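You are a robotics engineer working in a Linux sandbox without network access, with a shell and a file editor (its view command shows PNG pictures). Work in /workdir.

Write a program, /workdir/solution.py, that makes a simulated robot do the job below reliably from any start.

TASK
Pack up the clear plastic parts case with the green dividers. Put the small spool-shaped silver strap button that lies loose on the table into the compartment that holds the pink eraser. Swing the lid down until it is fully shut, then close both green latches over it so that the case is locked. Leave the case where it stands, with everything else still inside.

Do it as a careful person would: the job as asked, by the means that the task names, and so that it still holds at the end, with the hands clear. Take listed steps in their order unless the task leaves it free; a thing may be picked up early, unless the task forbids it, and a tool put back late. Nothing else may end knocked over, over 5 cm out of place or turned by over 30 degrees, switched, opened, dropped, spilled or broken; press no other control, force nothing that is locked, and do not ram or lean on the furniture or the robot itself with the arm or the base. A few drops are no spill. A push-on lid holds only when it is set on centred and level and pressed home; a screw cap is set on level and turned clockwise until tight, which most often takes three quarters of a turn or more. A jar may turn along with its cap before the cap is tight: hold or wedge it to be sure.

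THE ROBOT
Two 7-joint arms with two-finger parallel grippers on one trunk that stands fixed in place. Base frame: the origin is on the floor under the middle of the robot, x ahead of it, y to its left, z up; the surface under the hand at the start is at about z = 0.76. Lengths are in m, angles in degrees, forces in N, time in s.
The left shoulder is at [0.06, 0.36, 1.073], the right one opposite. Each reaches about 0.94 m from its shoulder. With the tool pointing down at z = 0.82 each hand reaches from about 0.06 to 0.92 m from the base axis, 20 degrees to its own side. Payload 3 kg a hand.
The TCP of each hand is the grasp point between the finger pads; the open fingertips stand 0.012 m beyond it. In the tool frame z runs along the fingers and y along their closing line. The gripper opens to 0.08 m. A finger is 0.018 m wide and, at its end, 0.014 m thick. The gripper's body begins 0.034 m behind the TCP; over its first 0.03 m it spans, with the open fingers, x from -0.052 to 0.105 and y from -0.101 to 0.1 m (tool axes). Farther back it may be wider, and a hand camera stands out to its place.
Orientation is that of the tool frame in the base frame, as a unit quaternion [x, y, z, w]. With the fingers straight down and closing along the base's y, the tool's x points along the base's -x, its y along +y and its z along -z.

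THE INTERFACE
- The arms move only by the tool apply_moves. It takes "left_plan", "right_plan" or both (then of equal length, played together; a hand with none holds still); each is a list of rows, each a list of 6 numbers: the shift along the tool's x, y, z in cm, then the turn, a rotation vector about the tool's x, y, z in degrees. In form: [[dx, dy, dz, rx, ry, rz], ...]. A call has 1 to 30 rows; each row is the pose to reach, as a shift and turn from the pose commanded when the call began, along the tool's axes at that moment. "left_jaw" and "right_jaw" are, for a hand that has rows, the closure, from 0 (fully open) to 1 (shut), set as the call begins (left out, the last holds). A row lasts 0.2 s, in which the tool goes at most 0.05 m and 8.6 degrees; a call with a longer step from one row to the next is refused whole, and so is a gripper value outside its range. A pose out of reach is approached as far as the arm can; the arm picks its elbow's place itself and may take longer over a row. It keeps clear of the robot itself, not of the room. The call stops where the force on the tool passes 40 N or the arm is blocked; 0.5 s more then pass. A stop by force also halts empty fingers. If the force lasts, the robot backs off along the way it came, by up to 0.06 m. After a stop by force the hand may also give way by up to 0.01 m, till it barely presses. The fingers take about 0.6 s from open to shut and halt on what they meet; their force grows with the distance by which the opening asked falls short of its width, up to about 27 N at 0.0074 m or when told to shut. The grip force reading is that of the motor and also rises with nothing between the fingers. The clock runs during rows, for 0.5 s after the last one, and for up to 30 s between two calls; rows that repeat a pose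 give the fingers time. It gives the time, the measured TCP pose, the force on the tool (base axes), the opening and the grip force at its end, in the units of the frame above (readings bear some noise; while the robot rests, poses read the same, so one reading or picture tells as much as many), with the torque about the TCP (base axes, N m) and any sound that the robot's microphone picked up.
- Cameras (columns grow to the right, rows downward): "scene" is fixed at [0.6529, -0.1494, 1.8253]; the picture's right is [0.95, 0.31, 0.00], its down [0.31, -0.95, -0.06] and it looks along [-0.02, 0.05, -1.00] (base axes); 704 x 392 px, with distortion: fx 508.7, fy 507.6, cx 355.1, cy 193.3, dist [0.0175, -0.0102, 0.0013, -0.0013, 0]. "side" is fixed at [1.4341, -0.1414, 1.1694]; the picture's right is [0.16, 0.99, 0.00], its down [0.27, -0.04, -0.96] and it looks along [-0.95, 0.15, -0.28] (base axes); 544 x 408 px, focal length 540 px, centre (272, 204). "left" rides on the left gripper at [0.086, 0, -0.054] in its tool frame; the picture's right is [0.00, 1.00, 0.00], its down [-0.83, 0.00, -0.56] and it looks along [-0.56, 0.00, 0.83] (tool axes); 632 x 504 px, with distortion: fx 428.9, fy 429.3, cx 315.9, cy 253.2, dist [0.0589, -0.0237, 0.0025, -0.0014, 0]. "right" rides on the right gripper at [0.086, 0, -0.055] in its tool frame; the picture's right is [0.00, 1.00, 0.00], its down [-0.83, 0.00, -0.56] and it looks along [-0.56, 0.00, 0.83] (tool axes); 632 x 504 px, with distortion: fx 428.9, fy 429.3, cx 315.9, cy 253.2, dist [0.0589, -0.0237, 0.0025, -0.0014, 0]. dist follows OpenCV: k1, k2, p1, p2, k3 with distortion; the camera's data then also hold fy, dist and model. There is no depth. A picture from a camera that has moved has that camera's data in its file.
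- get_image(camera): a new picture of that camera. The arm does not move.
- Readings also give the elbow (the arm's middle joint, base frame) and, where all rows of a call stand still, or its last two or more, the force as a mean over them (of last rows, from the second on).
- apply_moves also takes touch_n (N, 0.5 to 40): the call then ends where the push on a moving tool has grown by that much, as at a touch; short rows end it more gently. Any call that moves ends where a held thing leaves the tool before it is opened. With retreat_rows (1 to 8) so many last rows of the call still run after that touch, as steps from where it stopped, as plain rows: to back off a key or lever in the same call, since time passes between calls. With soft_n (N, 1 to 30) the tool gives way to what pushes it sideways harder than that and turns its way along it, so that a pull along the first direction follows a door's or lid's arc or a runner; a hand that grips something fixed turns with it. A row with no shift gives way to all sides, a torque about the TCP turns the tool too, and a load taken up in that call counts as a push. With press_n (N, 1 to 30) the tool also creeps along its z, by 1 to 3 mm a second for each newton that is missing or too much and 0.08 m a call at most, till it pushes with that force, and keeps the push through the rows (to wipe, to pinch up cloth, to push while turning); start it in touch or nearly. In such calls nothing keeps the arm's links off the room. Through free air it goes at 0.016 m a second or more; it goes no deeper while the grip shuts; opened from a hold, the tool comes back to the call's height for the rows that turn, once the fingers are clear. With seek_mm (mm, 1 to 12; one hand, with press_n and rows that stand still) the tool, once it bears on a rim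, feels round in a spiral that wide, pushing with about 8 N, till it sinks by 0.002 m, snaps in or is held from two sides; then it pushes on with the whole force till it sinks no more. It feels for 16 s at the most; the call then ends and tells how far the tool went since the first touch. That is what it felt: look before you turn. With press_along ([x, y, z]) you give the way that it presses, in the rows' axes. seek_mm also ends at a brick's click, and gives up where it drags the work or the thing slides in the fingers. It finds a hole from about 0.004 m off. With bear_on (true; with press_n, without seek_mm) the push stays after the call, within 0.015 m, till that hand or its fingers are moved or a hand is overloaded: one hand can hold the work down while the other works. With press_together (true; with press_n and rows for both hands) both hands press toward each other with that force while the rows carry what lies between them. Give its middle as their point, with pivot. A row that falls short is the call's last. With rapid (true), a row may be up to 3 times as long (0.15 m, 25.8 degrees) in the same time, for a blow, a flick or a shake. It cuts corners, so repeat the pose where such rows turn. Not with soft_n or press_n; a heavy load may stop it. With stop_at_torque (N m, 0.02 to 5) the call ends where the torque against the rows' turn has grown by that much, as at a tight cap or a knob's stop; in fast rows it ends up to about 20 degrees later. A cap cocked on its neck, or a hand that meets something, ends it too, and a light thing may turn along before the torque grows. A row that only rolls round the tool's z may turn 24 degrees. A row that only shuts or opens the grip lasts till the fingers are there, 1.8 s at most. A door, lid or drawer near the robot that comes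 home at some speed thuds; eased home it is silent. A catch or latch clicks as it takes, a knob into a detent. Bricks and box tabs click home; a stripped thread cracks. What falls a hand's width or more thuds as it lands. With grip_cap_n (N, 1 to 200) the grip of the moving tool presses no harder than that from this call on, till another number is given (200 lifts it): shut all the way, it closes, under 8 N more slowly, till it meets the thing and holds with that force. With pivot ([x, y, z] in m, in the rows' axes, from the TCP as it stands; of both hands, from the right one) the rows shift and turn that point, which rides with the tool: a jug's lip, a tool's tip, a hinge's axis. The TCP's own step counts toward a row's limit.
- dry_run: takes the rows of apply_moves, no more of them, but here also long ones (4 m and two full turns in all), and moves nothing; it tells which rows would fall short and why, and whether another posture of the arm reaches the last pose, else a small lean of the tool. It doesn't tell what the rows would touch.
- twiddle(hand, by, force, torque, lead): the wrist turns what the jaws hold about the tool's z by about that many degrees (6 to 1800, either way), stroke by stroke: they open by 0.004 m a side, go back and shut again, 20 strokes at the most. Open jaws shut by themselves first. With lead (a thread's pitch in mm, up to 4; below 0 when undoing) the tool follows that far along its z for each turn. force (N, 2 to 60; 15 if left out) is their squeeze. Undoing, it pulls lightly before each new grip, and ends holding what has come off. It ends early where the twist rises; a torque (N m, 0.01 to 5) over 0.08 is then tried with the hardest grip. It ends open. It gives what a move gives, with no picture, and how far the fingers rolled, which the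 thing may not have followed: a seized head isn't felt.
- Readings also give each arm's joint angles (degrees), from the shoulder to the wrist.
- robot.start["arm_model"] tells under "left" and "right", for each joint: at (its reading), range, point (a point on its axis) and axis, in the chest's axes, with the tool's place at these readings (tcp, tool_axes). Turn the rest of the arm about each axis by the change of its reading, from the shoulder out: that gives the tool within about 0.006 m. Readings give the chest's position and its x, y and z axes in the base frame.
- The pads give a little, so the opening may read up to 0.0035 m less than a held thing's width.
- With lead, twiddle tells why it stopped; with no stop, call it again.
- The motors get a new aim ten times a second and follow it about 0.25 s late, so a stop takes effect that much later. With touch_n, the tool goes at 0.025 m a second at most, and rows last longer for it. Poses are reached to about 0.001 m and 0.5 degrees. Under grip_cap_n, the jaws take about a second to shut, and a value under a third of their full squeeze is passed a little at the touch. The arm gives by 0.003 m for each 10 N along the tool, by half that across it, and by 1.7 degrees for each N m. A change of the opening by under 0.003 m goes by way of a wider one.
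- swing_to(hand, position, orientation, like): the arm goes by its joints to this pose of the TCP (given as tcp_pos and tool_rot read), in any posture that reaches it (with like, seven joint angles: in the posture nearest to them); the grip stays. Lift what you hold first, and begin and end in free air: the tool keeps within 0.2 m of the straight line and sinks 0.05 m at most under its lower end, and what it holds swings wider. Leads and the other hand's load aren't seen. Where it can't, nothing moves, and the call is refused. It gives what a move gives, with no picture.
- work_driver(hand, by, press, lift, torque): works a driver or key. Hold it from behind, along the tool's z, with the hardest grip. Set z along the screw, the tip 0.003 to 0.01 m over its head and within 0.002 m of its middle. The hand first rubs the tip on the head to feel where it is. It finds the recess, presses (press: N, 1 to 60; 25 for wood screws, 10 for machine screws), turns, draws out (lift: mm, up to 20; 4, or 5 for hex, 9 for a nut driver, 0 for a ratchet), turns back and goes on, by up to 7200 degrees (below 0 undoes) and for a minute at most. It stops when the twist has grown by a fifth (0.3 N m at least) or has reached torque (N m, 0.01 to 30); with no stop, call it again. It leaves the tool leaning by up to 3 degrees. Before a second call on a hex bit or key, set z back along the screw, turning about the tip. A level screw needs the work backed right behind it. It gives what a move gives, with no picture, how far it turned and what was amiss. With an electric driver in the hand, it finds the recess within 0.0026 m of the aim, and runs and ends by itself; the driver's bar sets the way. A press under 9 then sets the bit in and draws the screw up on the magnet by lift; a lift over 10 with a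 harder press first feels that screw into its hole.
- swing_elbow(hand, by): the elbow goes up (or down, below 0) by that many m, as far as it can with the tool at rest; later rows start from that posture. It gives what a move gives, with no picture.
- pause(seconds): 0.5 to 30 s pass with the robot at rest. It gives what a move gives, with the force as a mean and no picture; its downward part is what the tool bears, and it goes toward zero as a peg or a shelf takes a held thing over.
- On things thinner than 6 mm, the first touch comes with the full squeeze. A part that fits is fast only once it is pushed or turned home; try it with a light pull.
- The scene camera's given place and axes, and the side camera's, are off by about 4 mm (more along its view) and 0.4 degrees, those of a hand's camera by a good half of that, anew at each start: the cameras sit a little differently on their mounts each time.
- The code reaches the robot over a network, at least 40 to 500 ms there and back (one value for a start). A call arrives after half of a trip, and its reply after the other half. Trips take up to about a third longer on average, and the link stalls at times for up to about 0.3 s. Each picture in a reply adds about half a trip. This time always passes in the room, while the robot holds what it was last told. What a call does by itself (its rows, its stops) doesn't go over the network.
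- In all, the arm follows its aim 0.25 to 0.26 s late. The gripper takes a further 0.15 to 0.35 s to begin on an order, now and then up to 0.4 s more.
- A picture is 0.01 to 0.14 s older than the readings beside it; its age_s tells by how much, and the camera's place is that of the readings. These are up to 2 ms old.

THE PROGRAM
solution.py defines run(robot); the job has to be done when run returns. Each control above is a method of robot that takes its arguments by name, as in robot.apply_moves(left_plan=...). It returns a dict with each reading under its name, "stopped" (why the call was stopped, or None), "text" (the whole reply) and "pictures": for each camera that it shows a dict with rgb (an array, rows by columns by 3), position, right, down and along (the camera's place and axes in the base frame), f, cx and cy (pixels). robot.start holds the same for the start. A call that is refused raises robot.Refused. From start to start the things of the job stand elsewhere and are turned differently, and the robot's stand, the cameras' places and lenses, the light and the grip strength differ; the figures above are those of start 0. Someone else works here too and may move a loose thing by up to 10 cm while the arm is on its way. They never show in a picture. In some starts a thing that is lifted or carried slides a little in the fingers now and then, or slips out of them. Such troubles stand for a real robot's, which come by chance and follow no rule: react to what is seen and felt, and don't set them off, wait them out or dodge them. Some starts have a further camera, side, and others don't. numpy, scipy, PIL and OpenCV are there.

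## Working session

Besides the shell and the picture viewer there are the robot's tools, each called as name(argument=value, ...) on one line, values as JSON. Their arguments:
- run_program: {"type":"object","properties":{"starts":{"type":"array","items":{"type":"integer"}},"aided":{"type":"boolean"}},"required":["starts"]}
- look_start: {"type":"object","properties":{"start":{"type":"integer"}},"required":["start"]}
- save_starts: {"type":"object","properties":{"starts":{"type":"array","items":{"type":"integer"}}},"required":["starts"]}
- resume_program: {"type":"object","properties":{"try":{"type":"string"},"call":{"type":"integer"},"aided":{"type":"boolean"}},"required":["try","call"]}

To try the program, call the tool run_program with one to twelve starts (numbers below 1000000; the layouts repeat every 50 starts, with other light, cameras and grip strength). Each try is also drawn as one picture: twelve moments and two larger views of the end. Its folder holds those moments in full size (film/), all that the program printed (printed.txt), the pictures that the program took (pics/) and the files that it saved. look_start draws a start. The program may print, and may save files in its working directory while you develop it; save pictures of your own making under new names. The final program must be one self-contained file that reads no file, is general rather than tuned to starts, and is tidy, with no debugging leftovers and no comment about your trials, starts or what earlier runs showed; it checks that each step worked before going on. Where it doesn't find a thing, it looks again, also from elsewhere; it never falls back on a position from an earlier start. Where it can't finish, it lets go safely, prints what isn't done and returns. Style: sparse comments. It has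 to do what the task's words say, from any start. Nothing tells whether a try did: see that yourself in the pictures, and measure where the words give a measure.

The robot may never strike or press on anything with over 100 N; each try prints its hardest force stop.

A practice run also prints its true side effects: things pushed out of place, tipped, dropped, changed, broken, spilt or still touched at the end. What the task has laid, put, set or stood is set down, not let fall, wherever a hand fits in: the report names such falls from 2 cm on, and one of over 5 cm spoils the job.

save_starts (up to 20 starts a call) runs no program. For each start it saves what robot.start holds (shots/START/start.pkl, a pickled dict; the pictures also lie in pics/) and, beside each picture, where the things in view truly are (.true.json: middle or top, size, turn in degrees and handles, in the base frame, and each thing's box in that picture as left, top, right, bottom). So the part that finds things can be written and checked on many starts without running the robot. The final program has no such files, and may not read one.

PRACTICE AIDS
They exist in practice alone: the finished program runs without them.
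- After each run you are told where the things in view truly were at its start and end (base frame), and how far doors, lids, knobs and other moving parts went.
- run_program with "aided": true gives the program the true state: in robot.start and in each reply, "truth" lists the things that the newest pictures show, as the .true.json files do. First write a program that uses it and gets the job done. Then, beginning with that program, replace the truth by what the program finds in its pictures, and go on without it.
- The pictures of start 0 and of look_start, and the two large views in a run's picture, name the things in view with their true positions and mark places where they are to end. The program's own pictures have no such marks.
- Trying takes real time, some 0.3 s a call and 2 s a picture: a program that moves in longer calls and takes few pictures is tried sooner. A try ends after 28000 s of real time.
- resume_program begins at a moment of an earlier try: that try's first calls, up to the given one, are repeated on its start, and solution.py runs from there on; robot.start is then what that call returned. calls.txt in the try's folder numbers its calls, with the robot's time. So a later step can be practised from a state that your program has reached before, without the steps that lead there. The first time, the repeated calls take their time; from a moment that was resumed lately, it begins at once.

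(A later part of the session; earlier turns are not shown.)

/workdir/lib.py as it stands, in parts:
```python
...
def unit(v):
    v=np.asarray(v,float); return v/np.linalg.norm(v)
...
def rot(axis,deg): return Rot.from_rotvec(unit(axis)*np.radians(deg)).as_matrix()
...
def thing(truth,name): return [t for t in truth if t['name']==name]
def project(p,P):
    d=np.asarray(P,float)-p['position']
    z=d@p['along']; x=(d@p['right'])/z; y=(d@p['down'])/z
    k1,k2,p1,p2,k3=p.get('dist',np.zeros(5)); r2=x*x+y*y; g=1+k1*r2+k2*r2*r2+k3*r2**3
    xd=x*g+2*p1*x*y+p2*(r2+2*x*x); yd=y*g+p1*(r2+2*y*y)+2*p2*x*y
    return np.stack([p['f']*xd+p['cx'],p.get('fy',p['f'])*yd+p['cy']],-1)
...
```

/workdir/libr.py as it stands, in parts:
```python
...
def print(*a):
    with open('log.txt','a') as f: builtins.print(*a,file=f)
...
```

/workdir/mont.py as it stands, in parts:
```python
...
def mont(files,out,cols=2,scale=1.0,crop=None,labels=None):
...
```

```bash
cd /workdir && cat libr.py | head -30; cat exp.py; cat st.py; cat mont.py; cat g2.py; ls runs; ls runs/009_start1; cat shots/0/pics/*scene*.true.json | head -150
```

```text
import numpy as np, cv2, json, pickle
from scipy.spatial.transform import Rotation as Rot
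np.set_printoptions(precision=4,suppress=True,linewidth=160)
def unit(v):
    v=np.asarray(v,float); return v/np.linalg.norm(v)
def frame(z,x):
    z=unit(z); x=np.asarray(x,float); x=unit(x-z*(x@z)); return np.column_stack([x,np.cross(z,x),z])
def rot(axis,deg): return Rot.from_rotvec(unit(axis)*np.radians(deg)).as_matrix()
CAMP=np.array([0.086,0,-0.054]); CAMZ=np.array([-0.56,0,0.83])
def campose(pos,target,xdir):
    a=unit(np.array(target)-pos); C=frame(a,xdir)
    T=frame(CAMZ,[1,0,0]); R=C@T.T
    return np.array(pos)-R@CAMP,R
import builtins
def print(*a):
    with open('log.txt','a') as f: builtins.print(*a,file=f)
class Bot:
    def __init__(s,robot):
        s.r=robot; s.last=robot.start; s.n=0; s.cmd={}
    def pose(s,h):
        return np.array(s.last[h+'_tcp_pos']),Rot.from_quat(s.last[h+'_tool_rot']).as_matrix()
    def rows(s,h,wps,step=0.045,turn=8.0):
        p0,R0=s.cmd.get(h) or s.pose(h); p,R=p0,R0; out=[]
        for q,Q in wps:
            q=np.array(q,float); rv=Rot.from_matrix(R.T@Q).as_rotvec()
            n=max(1,int(np.ceil(max(np.linalg.norm(q-p)/step,np.degrees(np.linalg.norm(rv))/turn))))
            for i in range(1,n+1):
                pi=p+(q-p)*i/n; Ri=R@Rot.from_rotvec(rv*i/n).as_matrix()
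                out.append([*(R0.T@(pi-p0)*100),*Rot.from_matrix(R0.T@Ri).as_rotvec(degrees=True)])
            p,R=q,Q
def run(robot):
    b=Bot(robot); D=[0,0,-1]
    b.pic('scene'); 
    c=np.array(thing(robot.start['truth'],'parts case')[0]['centre'])*[1,1,0]+[0,0,0.76]
    b.go('right',[campose(c+[-0.08,0.03,0.28],c+[0,0.03,0],[-1,0,0])],settle=2); b.pic('right','case')
    b.go('right',[([0.42,-0.42,1.1],frame(D,[-1,0,0]))])
    k=0; btn=None
    for x,ys in ((0.40,(0.17,0.22)),(0.56,(0.22,0.17)),(0.71,(0.17,0.22))):
        for y in ys:
            b.go('left',[campose([x,y,1.06],[x+0.11,y,0.76],[-1,0,0])],settle=2); p=b.pic('left')
            p['truth']=b.truth; pickle.dump(p,open(f's{k}.pkl','wb')); k+=1
            btn=(thing(b.truth,'strap button') or [btn])[0]
    B=np.array(btn['centre'])
    for k,off in enumerate(([-0.08,-0.03,0.19],[-0.08,0.02,0.19])):
        b.go('left',[campose(B+off,B+[0,off[1],0],[-1,0,0])],settle=2); p=b.pic('left')
        p['truth']=b.truth; pickle.dump(p,open(f'c{k}.pkl','wb'))
from lib import *
from mont import mont
import sys
def undist(p):
    K=np.array([[p['f'],0,p['cx']],[0,p['fy'],p['cy']],[0,0,1]])
    return cv2.undistort(p['rgb'],K,np.array(p['dist']))
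def stereo(a,b):
    if (b['position']-a['position'])@a['right']<0: a,b=b,a
    base=b['position']-a['position']; B=np.linalg.norm(base); ex=base/B
    ez=unit(a['along']-ex*(a['along']@ex)); ey=np.cross(ez,ex)
    H,Wd=a['rgb'].shape[:2]; f=a['f']; pad=160
    uu,vv=np.meshgrid(np.arange(-pad,Wd)-a['cx'],np.arange(H)-a['cy'])
    rays=uu[...,None]/f*ex+vv[...,None]/f*ey+ez
    ims=[]
    for p in (a,b):
        m=project(p,p['position']+rays).astype(np.float32)
        ims.append(cv2.remap(p['rgb'],m[...,0],m[...,1],cv2.INTER_LINEAR))
    sg=cv2.StereoSGBM_create(32,128,5,P1=8*75,P2=48*75,disp12MaxDiff=1,uniquenessRatio=12,speckleWindowSize=150,speckleRange=1,mode=cv2.STEREO_SGBM_MODE_HH)
    d=sg.compute(*ims)/16.
    ok=d>32; ok[365:]=False; ok&=uu+a['cx']>d+3
    P=a['position']+rays*(f*B/np.maximum(d,1))[...,None]
    return P[:,pad:],ok[:,pad:],ims[0][:,pad:]
if __name__=='__main__':
    ims=[]
    for s in (12,48):
        L=lambda n:pickle.load(open(f'runs/009_start{s}/{n}.pkl','rb'))
        r=[stereo(L(f's{k}'),L(f's{k+1}')) for k in (0,2,4)]
        ims+=[im[:370,:,::-1] for P,ok,im in r]
        for P,ok,im in r:
            h=cv2.applyColorMap(np.clip((P[...,2]-0.75)/0.14*255,0,255).astype(np.uint8),cv2.COLORMAP_TURBO); h[~ok]=0; ims.append(h[:370]); print(np.median(P[ok][:,2]))
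    mont(ims,'v/a.png',3,0.9)
import sys,cv2,numpy as np
def mont(files,out,cols=2,scale=1.0,crop=None,labels=None):
    ims=[]
    for i,f in enumerate(files):
        im=cv2.imread(f) if isinstance(f,str) else f
        if crop: im=im[crop[1]:crop[3],crop[0]:crop[2]]
        if scale!=1: im=cv2.resize(im,None,fx=scale,fy=scale,interpolation=cv2.INTER_CUBIC if scale>1 else cv2.INTER_AREA)
        im=im.copy()
        if labels: cv2.putText(im,str(labels[i]),(4,16),0,0.55,(0,255,255),2)
        ims.append(im)
    h=max(i.shape[0] for i in ims); w=max(i.shape[1] for i in ims)
    rows=(len(ims)+cols-1)//cols
    M=np.zeros((rows*h,cols*w,3),np.uint8)
    for k,im in enumerate(ims):
        M[k//cols*h:k//cols*h+im.shape[0],k%cols*w:k%cols*w+im.shape[1]]=im
    cv2.imwrite(out,M)
from geo import *
import sys
def ev(hand,ul,us,stands):
  res=[]
  for lean in (0,5,10,15,20):
    for az in ((0,) if lean==0 else range(0,360,45)):
      for yaw in range(0,360,15):
        R=orient(yaw,lean,az)
        for op,sg in ((0,0),(0.03,1),(0.03,-1),(0.05,1),(0.05,-1)):
          if op and lean>10: continue
          F=fingers(op); tip=F[F[:,2]>-0.009]
          if op: tip=tip[tip[:,1]*sg>0]; other=F[F[:,1]*sg<0]
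          else: other=np.zeros((0,3))
          T=tip@R.T; lead=T[T[:,1]<T[:,1].min()+0.0015].mean(0)
          H=np.vstack([BODY[::2],other])@R.T
          for u in us:
            worst=(1,''); sm=0
            for a in (80,45,0):
              t=np.radians(a); p=np.array([u-lead[0],0.067+0.037*np.sin(t)+0.004-T[:,1].min(),max(0.004,0.010+0.037*np.cos(t)-0.012)-T[:,2].min()])
              sm=max(sm,*[stretch(np.array([*st,0.76])+Rc@p,Rc@R,hand) for st in stands])
              if sm>0.714: break
              o=obst(H+p,False,()); o['table']=(H+p)[:,2].min()+0.008; o['plank2']=obst(T+p,False,())['plank']+0.008; k=min(o,key=o.get); worst=min(worst,(o[k],k+str(a)))
            else: res.append((round(worst[0],4),worst[1],'lean',lean,az,'yaw',yaw,'op',op,sg,u,round(sm,3)))
  res.sort(reverse=True); [print('  ',*r) for r in res[:10]]; print(); [print('  ',*r) for r in [r for r in res if r[8]==0][:12]]
ev('left',-0.085,(-0.076,),STANDS[3:4])
004_start0
005_start0
006_start0
007_start0
008_start0
009_start1
009_start12
009_start13
009_start18
009_start22
009_start30
009_start31
009_start33
009_start42
009_start48
009_start5
009_start6
c0.pkl
c1.pkl
calls.txt
case.pkl
film
film.png
log.txt
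pics
printed.txt
s0.pkl
s1.pkl
s2.pkl
s3.pkl
s4.pkl
s5.pkl
solution.py
{"time_s": 0.0, "things": [{"name": "strap button", "centre": [0.853, 0.21, 0.767], "size": [0.023, 0.015, 0.015], "yaw": 20.0, "tilt": 23, "foot_top_z": [0.757, 0.777], "box": [492, 81, 506, 89]}, {"name": "parts case", "centre": [0.66, -0.216, 0.777], "size": [0.229, 0.128, 0.034], "yaw": 176.0, "tilt": 0, "foot_top_z": [0.76, 0.794], "box": [285, 201, 411, 299]}, {"name": "parts case lid", "centre": [0.655, -0.299, 0.857], "handles": [[0.654, -0.311, 0.925]], "moves": "turns", "axis": [1.0, -0.06, 0.0], "pivot": [0.656, -0.281, 0.794], "now": 100.0, "shut_open": [0.0, 115.0], "box": [267, 260, 389, 328]}, {"name": "green latch", "centre": [0.744, -0.131, 0.776], "handles": [[0.745, -0.119, 0.776]], "moves": "turns", "axis": [-1.0, 0.06, 0.0], "pivot": [0.743, -0.154, 0.77], "now": 80.0, "shut_open": [0.0, 80.0], "box": [388, 214, 410, 237]}, {"name": "green latch", "centre": [0.581, -0.121, 0.776], "handles": [[0.582, -0.109, 0.776]], "moves": "turns", "axis": [-1.0, 0.06, 0.0], "pivot": [0.58, -0.144, 0.77], "now": 80.0, "shut_open": [0.0, 80.0], "box": [315, 184, 336, 207]}, {"name": "spray cap", "centre": [0.526, -0.051, 0.876], "size": [0.024, 0.024, 0.024], "yaw": 180.0, "tilt": 0, "foot_top_z": [0.865, 0.888], "box": [300, 139, 313, 153]}, {"name": "spray button", "centre": [0.526, -0.051, 0.877], "handles": [[0.526, -0.051, 0.882]], "moves": "slides", "axis": [0.0, 0.0, -1.0], "now": -0.0, "shut_open": [0.0, 0.004], "box": [304, 142, 311, 149]}, {"name": "bridge pin", "centre": [0.631, 0.183, 0.765], "size": [0.029, 0.007, 0.008], "yaw": -124.0, "tilt": 0, "foot_top_z": [0.761, 0.769]}, {"name": "bridge pin", "centre": [0.624, 0.199, 0.765], "size": [0.029, 0.007, 0.008], "yaw": -130.0, "tilt":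 0, "foot_top_z": [0.761, 0.769]}, {"name": "bridge pin", "centre": [0.61, 0.208, 0.765], "size": [0.029, 0.007, 0.008], "yaw": -144.0, "tilt": 0, "foot_top_z": [0.761, 0.769], "box": [382, 49, 391, 54]}, {"name": "sheet of plastic film", "centre": [0.632, 0.201, 0.76], "corners": [[0.629, 0.141, 0.76], [0.692, 0.198, 0.761], [0.636, 0.261, 0.76], [0.572, 0.205, 0.761]], "top_z": 0.761, "own_corners": [[0.636, 0.261, 0.76], [0.572, 0.205, 0.761], [0.629, 0.141, 0.76], [0.692, 0.198, 0.761]], "lies_open": 1.0, "box": [371, 38, 423, 82]}, {"name": "tuner power key", "centre": [0.429, -0.349, 0.843], "handles": [[0.429, -0.349, 0.845]], "moves": "slides", "axis": [0.22, -0.01, -0.97], "now": -0.0, "shut_open": [0.0, 0.002]}, {"name": "spare neck tuning key", "centre": [0.519, 0.341, 0.843], "handles": [[0.52, 0.34, 0.843]], "moves": "turns", "axis": [0.34, -0.94, 0.0], "pivot": [0.514, 0.356, 0.843], "now": 0.0, "shut_open": [0.0, 360.0]}, {"name": "pebble", "centre": [0.756, 0.095, 0.766], "size": [0.037, 0.016, 0.011], "yaw": -172.0, "tilt": 0, "foot_top_z": [0.76, 0.772], "box": [429, 118, 447, 126]}, {"name": "clip-on tuner", "centre": [0.432, -0.365, 0.825], "size": [0.042, 0.05, 0.045], "yaw": 176.0, "tilt": 0, "foot_top_z": [0.802, 0.847], "box": [196, 275, 221, 302]}, {"name": "spare neck tuning key", "centre": [0.484, 0.328, 0.837], "handles": [[0.484, 0.327, 0.837]], "moves": "turns", "axis": [0.34, -0.94, 0.0], "pivot": [0.479, 0.343, 0.837], "now": 0.0, "shut_open": [0.0, 360.0]}]}
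```

```bash
cd /workdir && python -c "
from lib import *
from mont import mont
S=[1,5,6,12,13,18,22,30,31,33,42,48]
ims=[pickle.load(open(f'runs/009_start{s}/case.pkl','rb'))['rgb'][:,:,::-1] for s in S]
mont(ims,'v/a.png',3,0.85,crop=(0,0,632,400),labels=S)
ims=[pickle.load(open(f'runs/009_start{s}/c0.pkl','rb'))['rgb'][:,:,::-1] for s in S]
mont(ims,'v/b.png',3,0.85,crop=(0,0,632,400),labels=S)
"
```

```text
(no output)
```

View /workdir/v/a.png

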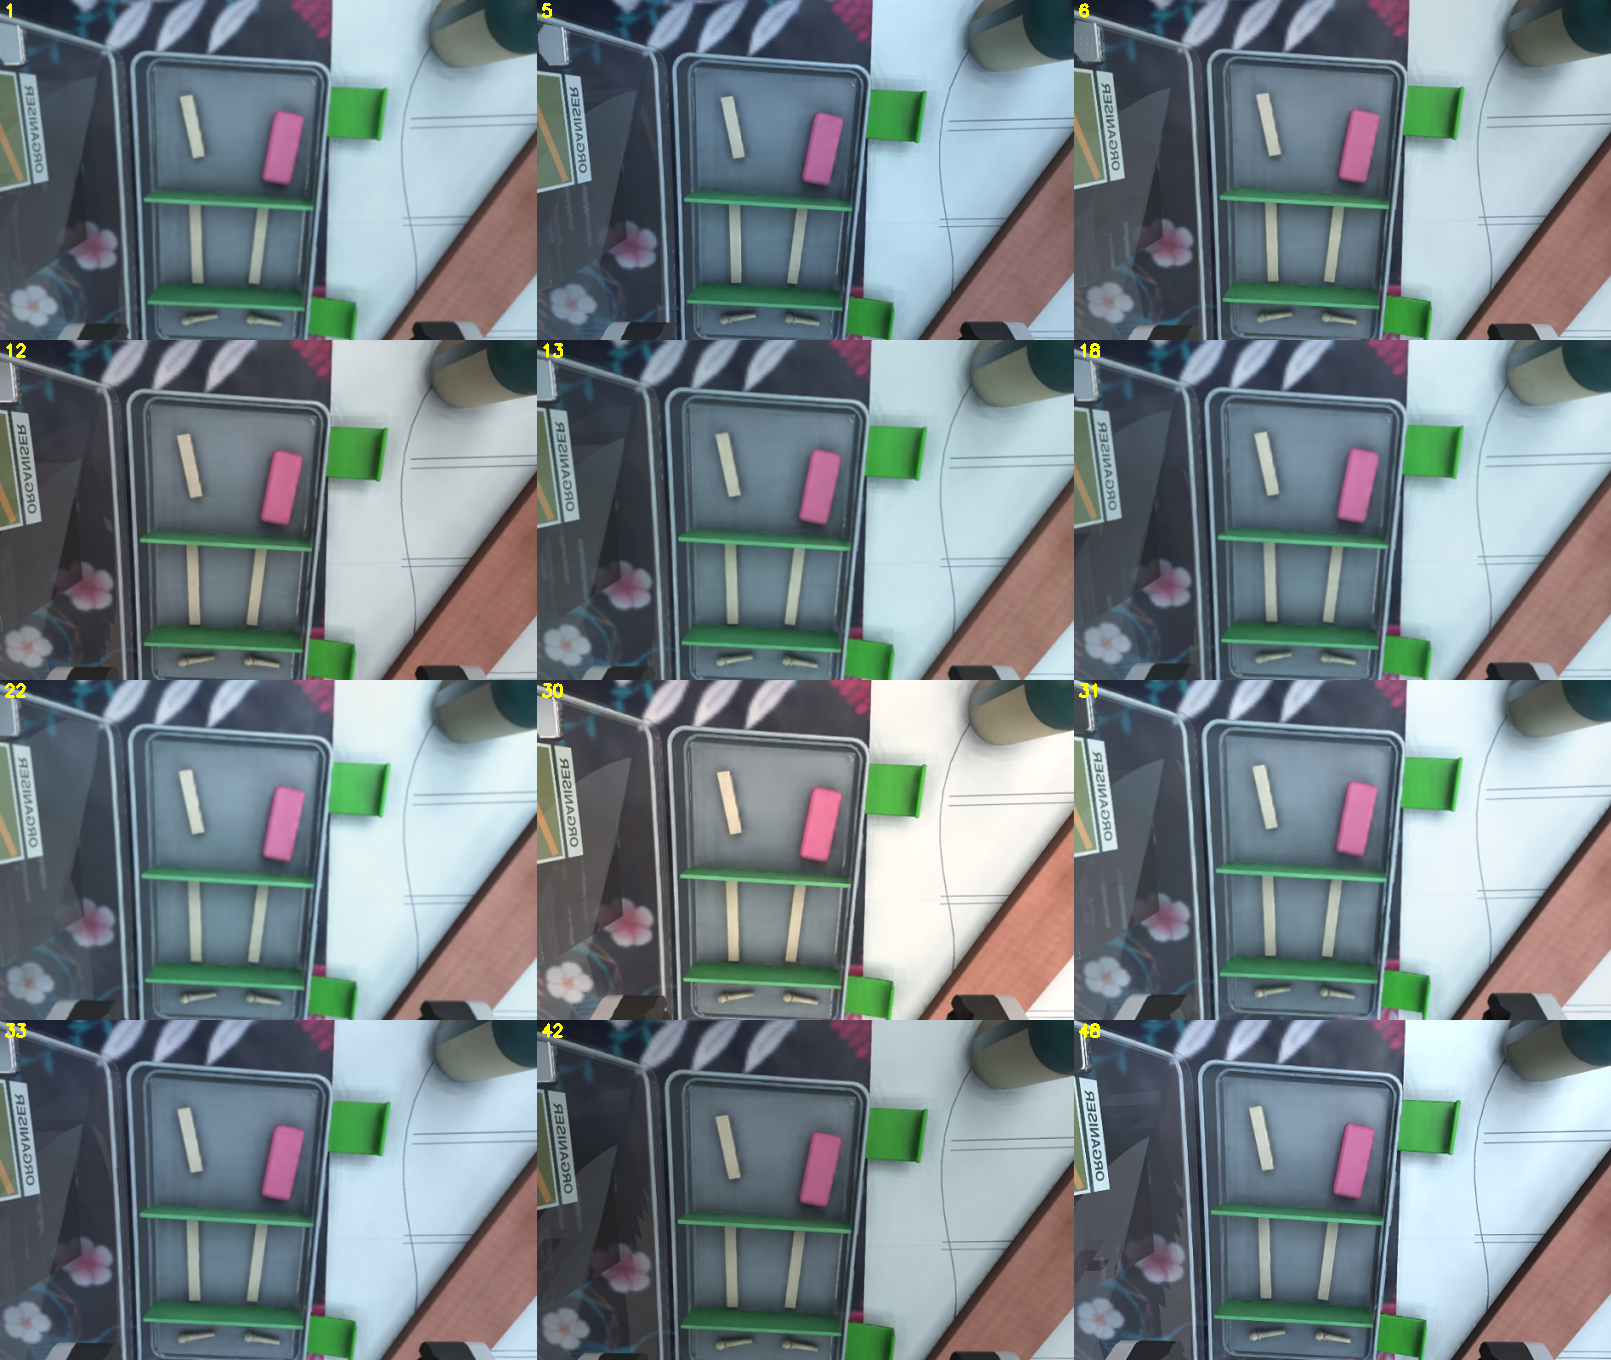

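View /workdir/v/b.png

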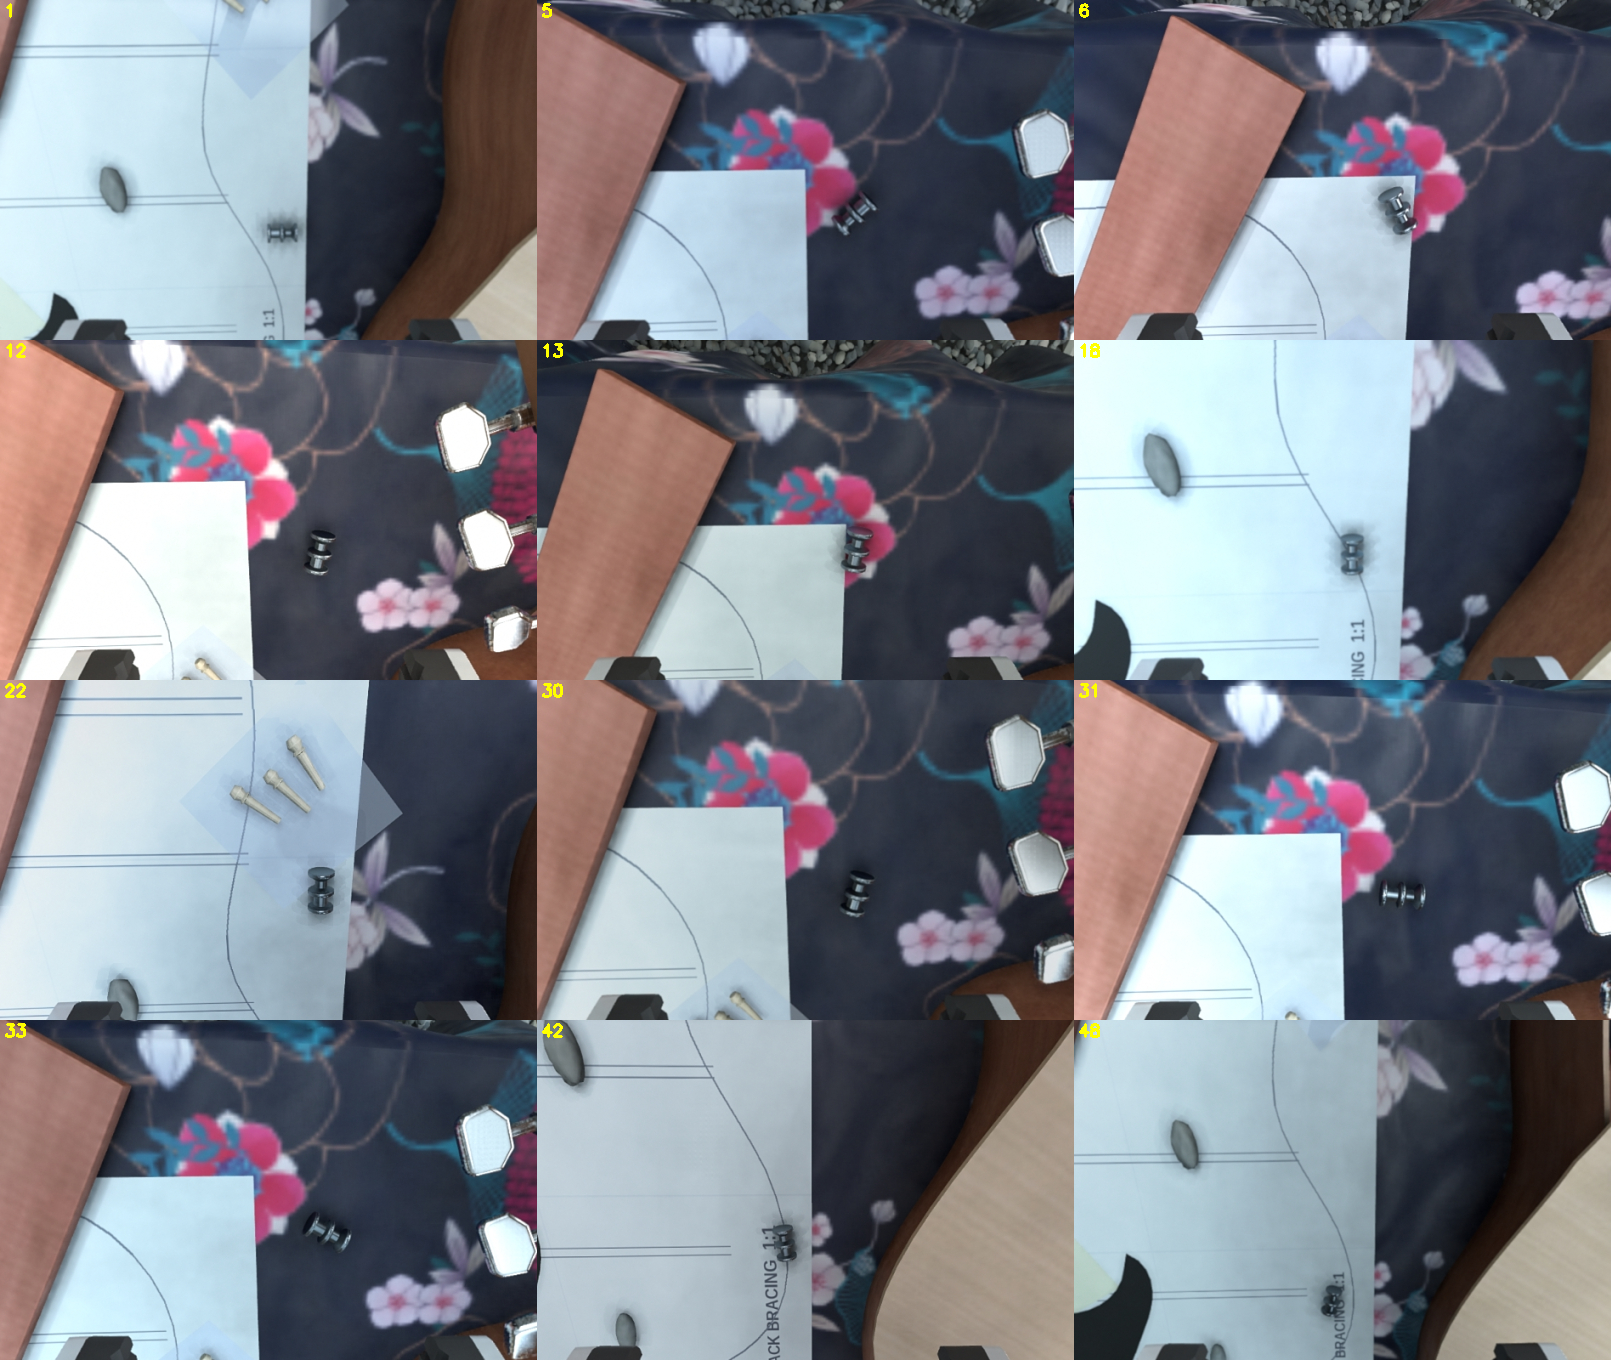

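```bash
cd /workdir && python -c "
from lib import *
from mont import mont
ims=[];lab=[]
for s in range(50):
    st=pickle.load(open(f'shots/{s}/start.pkl','rb')); p=st['pictures']['scene']
    import glob
    T=sum([json.load(open(f))['things'] for f in glob.glob(f'shots/{s}/pics/*.true.json')],[])
    c=thing(T,'parts case'); b=thing(T,'strap button')
    if not c: print(s,'nocase'); continue
    c=np.array(c[0]['centre'])
    if b: print(s,np.round(np.array(b[0]['centre'])-c,3)[:2],b[0]['yaw'],end=' | ')
    uv=project(p,c).astype(int); im=cv2.copyMakeBorder(p['rgb'][:,:,::-1],100,100,100,100,0)
    ims.append(im[uv[1]+20:uv[1]+180,uv[0]+20:uv[0]+180]);lab.append(s)
mont(ims,'v/a.png',10,1,labels=lab)
"
```

```text
0 [0.193 0.426] 20.0 | 1 [0.13  0.437] -89.0 | 2 [0.008 0.447] -172.0 | 3 [0.132 0.416] 24.0 | 4 [0.113 0.433] 33.0 | 5 [-0.159  0.479] 135.0 | 6 [-0.164  0.441] -154.0 | 7 [0.026 0.44 ] 79.0 | 8 [0.023 0.428] 165.0 | 9 [-0.129  0.438] 87.0 | 10 [-0.096  0.446] -62.0 | 11 [-0.1    0.426] 30.0 | 12 [-0.142  0.494] -9.0 | 13 [-0.17   0.457] -7.0 | 14 [0.039 0.439] 124.0 | 15 [0.141 0.436] 24.0 | 16 [-0.132  0.478] 163.0 | 17 [0.05  0.431] -145.0 | 18 [0.151 0.422] 0.0 | 19 [-0.129  0.46 ] 29.0 | 20 [-0.134  0.47 ] 75.0 | 21 [0.065 0.443] 153.0 | 22 [0.017 0.435] 2.0 | 23 [0.107 0.438] 160.0 | 24 [0.068 0.428] -70.0 | 25 [0.013 0.441] -162.0 | 26 [0.149 0.42 ] -105.0 | 27 [-0.108  0.439] -23.0 | 28 [-0.1    0.422] -110.0 | 29 [0.054 0.449] 179.0 | 30 [-0.135  0.493] -13.0 | 31 [-0.149  0.485] -96.0 | 32 [0.094 0.441] -116.0 | 33 [-0.152  0.492] -119.0 | 34 [0.031 0.433] -98.0 | 35 [-0.111  0.425] -136.0 | 36 [0.177 0.428] -54.0 | 37 [0.134 0.443] -169.0 | 38 [0.152 0.417] -132.0 | 39 [0.102 0.426] 104.0 | 40 [-0.144  0.439] -44.0 | 41 [-0.16  0.44] -63.0 | 42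 [0.216 0.438] 8.0 | 43 [0.053 0.434] -38.0 | 44 [0.12  0.419] -74.0 | 45 [0.145 0.446] 0.0 | 46 [0.113 0.449] -172.0 | 47 [-0.137  0.466] -112.0 | 48 [0.229 0.42 ] -13.0 | 49 [0.003 0.44 ] 168.0 | 
```

View /workdir/v/a.png

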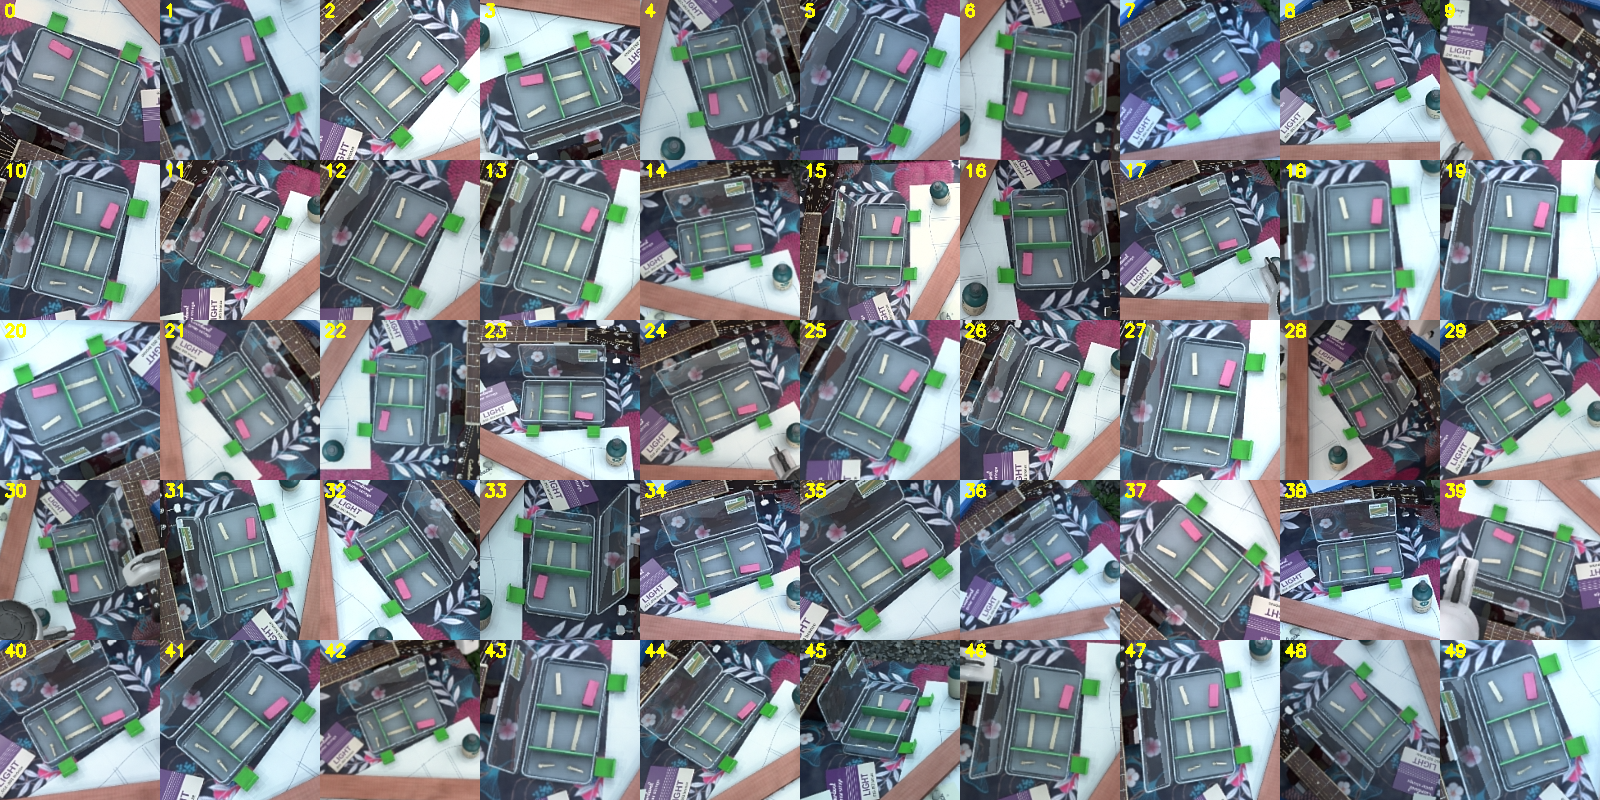

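```bash
cd /workdir && cat > t1.py <<'E'
from lib import *
from mont import mont
S=[1,5,6,12,13,18,22,30,31,33,42,48]
ims=[];lab=[]
for s in S:
  for n in ('c0','c1'):
    p=pickle.load(open(f'runs/009_start{s}/{n}.pkl','rb'))
    b=thing(p['truth'],'strap button')[0]; c=np.array(b['centre']); R=rot([0,0,1],b['yaw'])
    g=np.arange(-100,100)*0.0002; X,Y=np.meshgrid(g,-g)
    P=c+X[...,None]*R[:,0]+Y[...,None]*R[:,1]
    m=project(p,P).astype(np.float32)
    im=cv2.remap(p['rgb'],m[...,0],m[...,1],cv2.INTER_CUBIC)[:,:,::-1]
    ims.append((255*(im/255.)**0.7).astype(np.uint8)); lab.append(f"{s} {b['tilt']}")
    if n=='c0': print(s,b, np.round(p['position']-c,3))
mont(ims,'v/a.png',8,1,labels=lab)
E
python t1.py
```

```text
1 {'name': 'strap button', 'centre': [0.84, 0.221, 0.768], 'size': [0.023, 0.015, 0.015], 'yaw': -89.0, 'tilt': 0, 'foot_top_z': [0.76, 0.775]} [-0.113 -0.012  0.255]
5 {'name': 'strap button', 'centre': [0.501, 0.213, 0.767], 'size': [0.023, 0.015, 0.015], 'yaw': 135.0, 'tilt': 0, 'foot_top_z': [0.76, 0.775]} [-0.079 -0.031  0.19 ]
6 {'name': 'strap button', 'centre': [0.496, 0.225, 0.767], 'size': [0.023, 0.015, 0.015], 'yaw': -154.0, 'tilt': 23, 'foot_top_z': [0.757, 0.777]} [-0.081 -0.03   0.19 ]
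12 {'name': 'strap button', 'centre': [0.568, 0.278, 0.767], 'size': [0.023, 0.015, 0.015], 'yaw': -9.0, 'tilt': 0, 'foot_top_z': [0.76, 0.775]} [-0.079 -0.029  0.189]
13 {'name': 'strap button', 'centre': [0.44, 0.191, 0.767], 'size': [0.023, 0.015, 0.015], 'yaw': -7.0, 'tilt': 23, 'foot_top_z': [0.757, 0.777]} [-0.079 -0.03   0.19 ]
18 {'name': 'strap button', 'centre': [0.811, 0.156, 0.768], 'size': [0.023, 0.015, 0.015], 'yaw': 0.0, 'tilt': 0, 'foot_top_z': [0.76, 0.775]} [-0.09  -0.004  0.214]
22 {'name': 'strap button', 'centre': [0.677, 0.219, 0.768], 'size': [0.023, 0.015, 0.015], 'yaw': 2.0, 'tilt': 1, 'foot_top_z': [0.76, 0.776]} [-0.078 -0.03   0.192]
30 {'name': 'strap button', 'centre': [0.525, 0.277, 0.767], 'size': [0.023, 0.015, 0.015], 'yaw': -13.0, 'tilt': 0, 'foot_top_z': [0.76, 0.775]} [-0.08  -0.031  0.19 ]
31 {'name': 'strap button', 'centre': [0.561, 0.219, 0.767], 'size': [0.023, 0.015, 0.015], 'yaw': -96.0, 'tilt': 0, 'foot_top_z': [0.76, 0.775]} [-0.083 -0.031  0.191]
33 {'name': 'strap button', 'centre': [0.508, 0.276, 0.767], 'size': [0.023, 0.015, 0.015], 'yaw': -119.0, 'tilt': 0, 'foot_top_z': [0.76, 0.775]} [-0.08  -0.031  0.19 ]
42 {'name': 'strap button', 'centre': [0.826, 0.172, 0.767], 'size': [0.023, 0.015, 0.015], 'yaw': 8.0, 'tilt': 23, 'foot_top_z': [0.757, 0.777]} [-0.102  0.008  0.243]
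48 {'name': 'strap button', 'centre': [0.889, 0.204, 0.768], 'size': [0.023, 0.015, 0.015], 'yaw': -13.0, 'tilt': 1, 'foot_top_z': [0.76, 0.775]} [-0.167  0.011  0.279]
```

View /workdir/v/a.png

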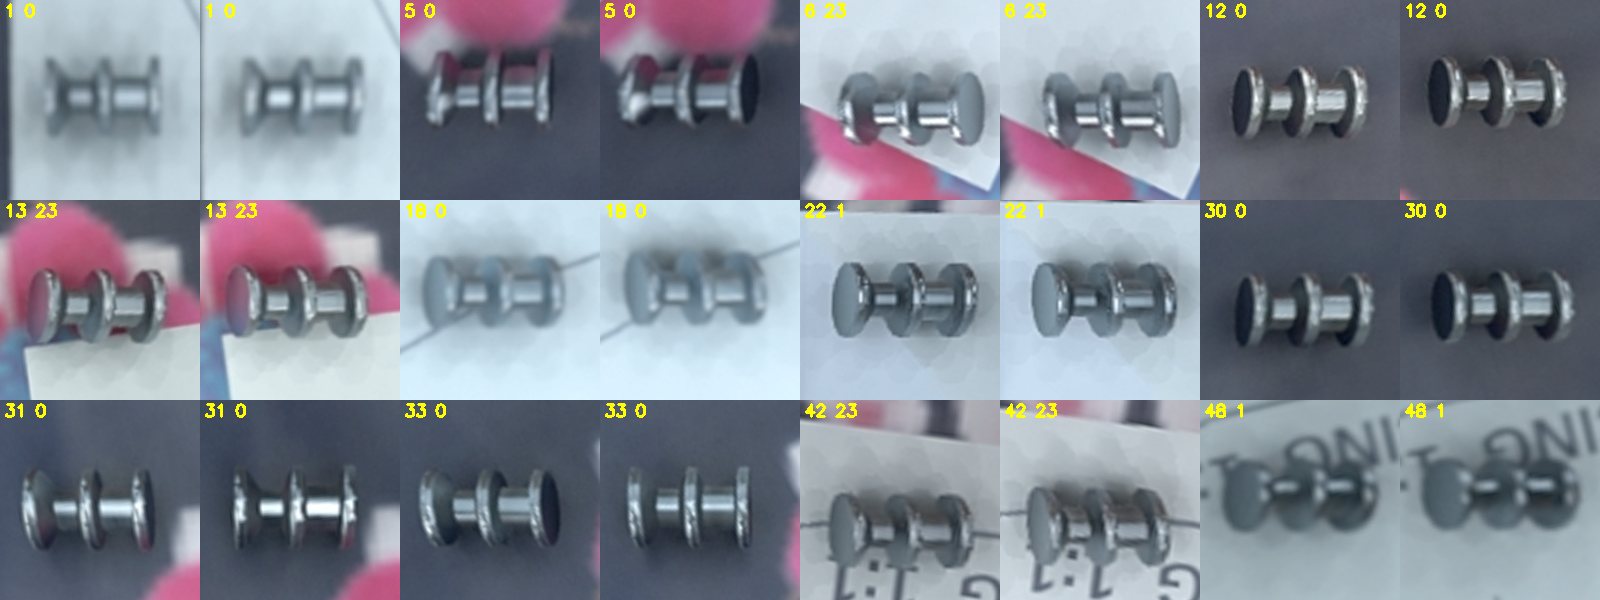

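```bash
cd /workdir && cat > t2.py <<'E'
from lib import *
from mont import mont
S=[1,5,6,12,13,18,22,30,31,33,42,48]
PROFILE=np.array([(-11.6,0),(-11.5,6.5),(-11,7.4),(-10,7.4),(-9.3,6.6),(-6,3.6),(-1.8,3.6),(-1.2,6.8),(-0.5,7.4),(0.7,7.4),(1.4,6.8),(1.6,4.6),(9,4.6),(9.2,6.8),(9.8,7.4),(11,7.4),(11.5,6.5),(11.6,0)])
def render(view,yaw,px=0.25,half=18,h=0.0):
    # ortho template on the plane through the axis (+h), view = direction of sight
    R=rot([0,0,1],yaw); d=R.T@unit(view)
    g=np.arange(-half,half+px/2,px); X,Y=np.meshgrid(g,g)
    O=np.stack([X,Y,np.full_like(X,h)],-1)@R
    ts=np.arange(-16,16,0.1); hit=np.zeros(X.shape,bool); Q=np.zeros_like(O)
    for t in ts:
        P=O+t*d; ins=(np.hypot(P[...,1],P[...,2])<np.interp(P[...,0],*PROFILE.T,left=0,right=0))&~hit
        Q[ins]=P[ins]; hit|=ins
    sl=(np.interp(Q[...,0]+0.15,*PROFILE.T,left=0,right=0)-np.interp(Q[...,0]-0.15,*PROFILE.T,left=0,right=0))/0.3
    r=np.hypot(Q[...,1],Q[...,2])+1e-9
    N=np.stack([-sl,Q[...,1]/r,Q[...,2]/r],-1); N/=np.linalg.norm(N,axis=-1,keepdims=True)+1e-9
    up=(d-2*(N@d)[...,None]*N)[...,2]
    return hit,up
if __name__=='__main__':
  ims=[];lab=[]
  for s in S:
    p=pickle.load(open(f'runs/009_start{s}/c0.pkl','rb'))
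    b=thing(p['truth'],'strap button')[0]; c=np.array(b['centre']); R=rot([0,0,1],b['yaw'])
    g=np.arange(-18,18.1,0.2)/1000; X,Y=np.meshgrid(g,g)
    P=c+X[...,None]*R[:,0]+Y[...,None]*R[:,1]
    m=project(p,P).astype(np.float32)
    im=cv2.remap(p['rgb'],m[...,0],m[...,1],cv2.INTER_CUBIC)[:,:,::-1]
    ims.append((255*(im/255.)**0.7).astype(np.uint8)); lab.append(s)
    hit,up=render(R.T@(c-p['position']),0,0.2)
    t=np.where(hit,60+180*np.clip(up,0,1)**2,128).astype(np.uint8); ims.append(np.dstack([t]*3)); lab.append('')
  mont(ims,'v/a.png',8,1.1,labels=lab)
E
python t2.py
```

```text
(no output)
```

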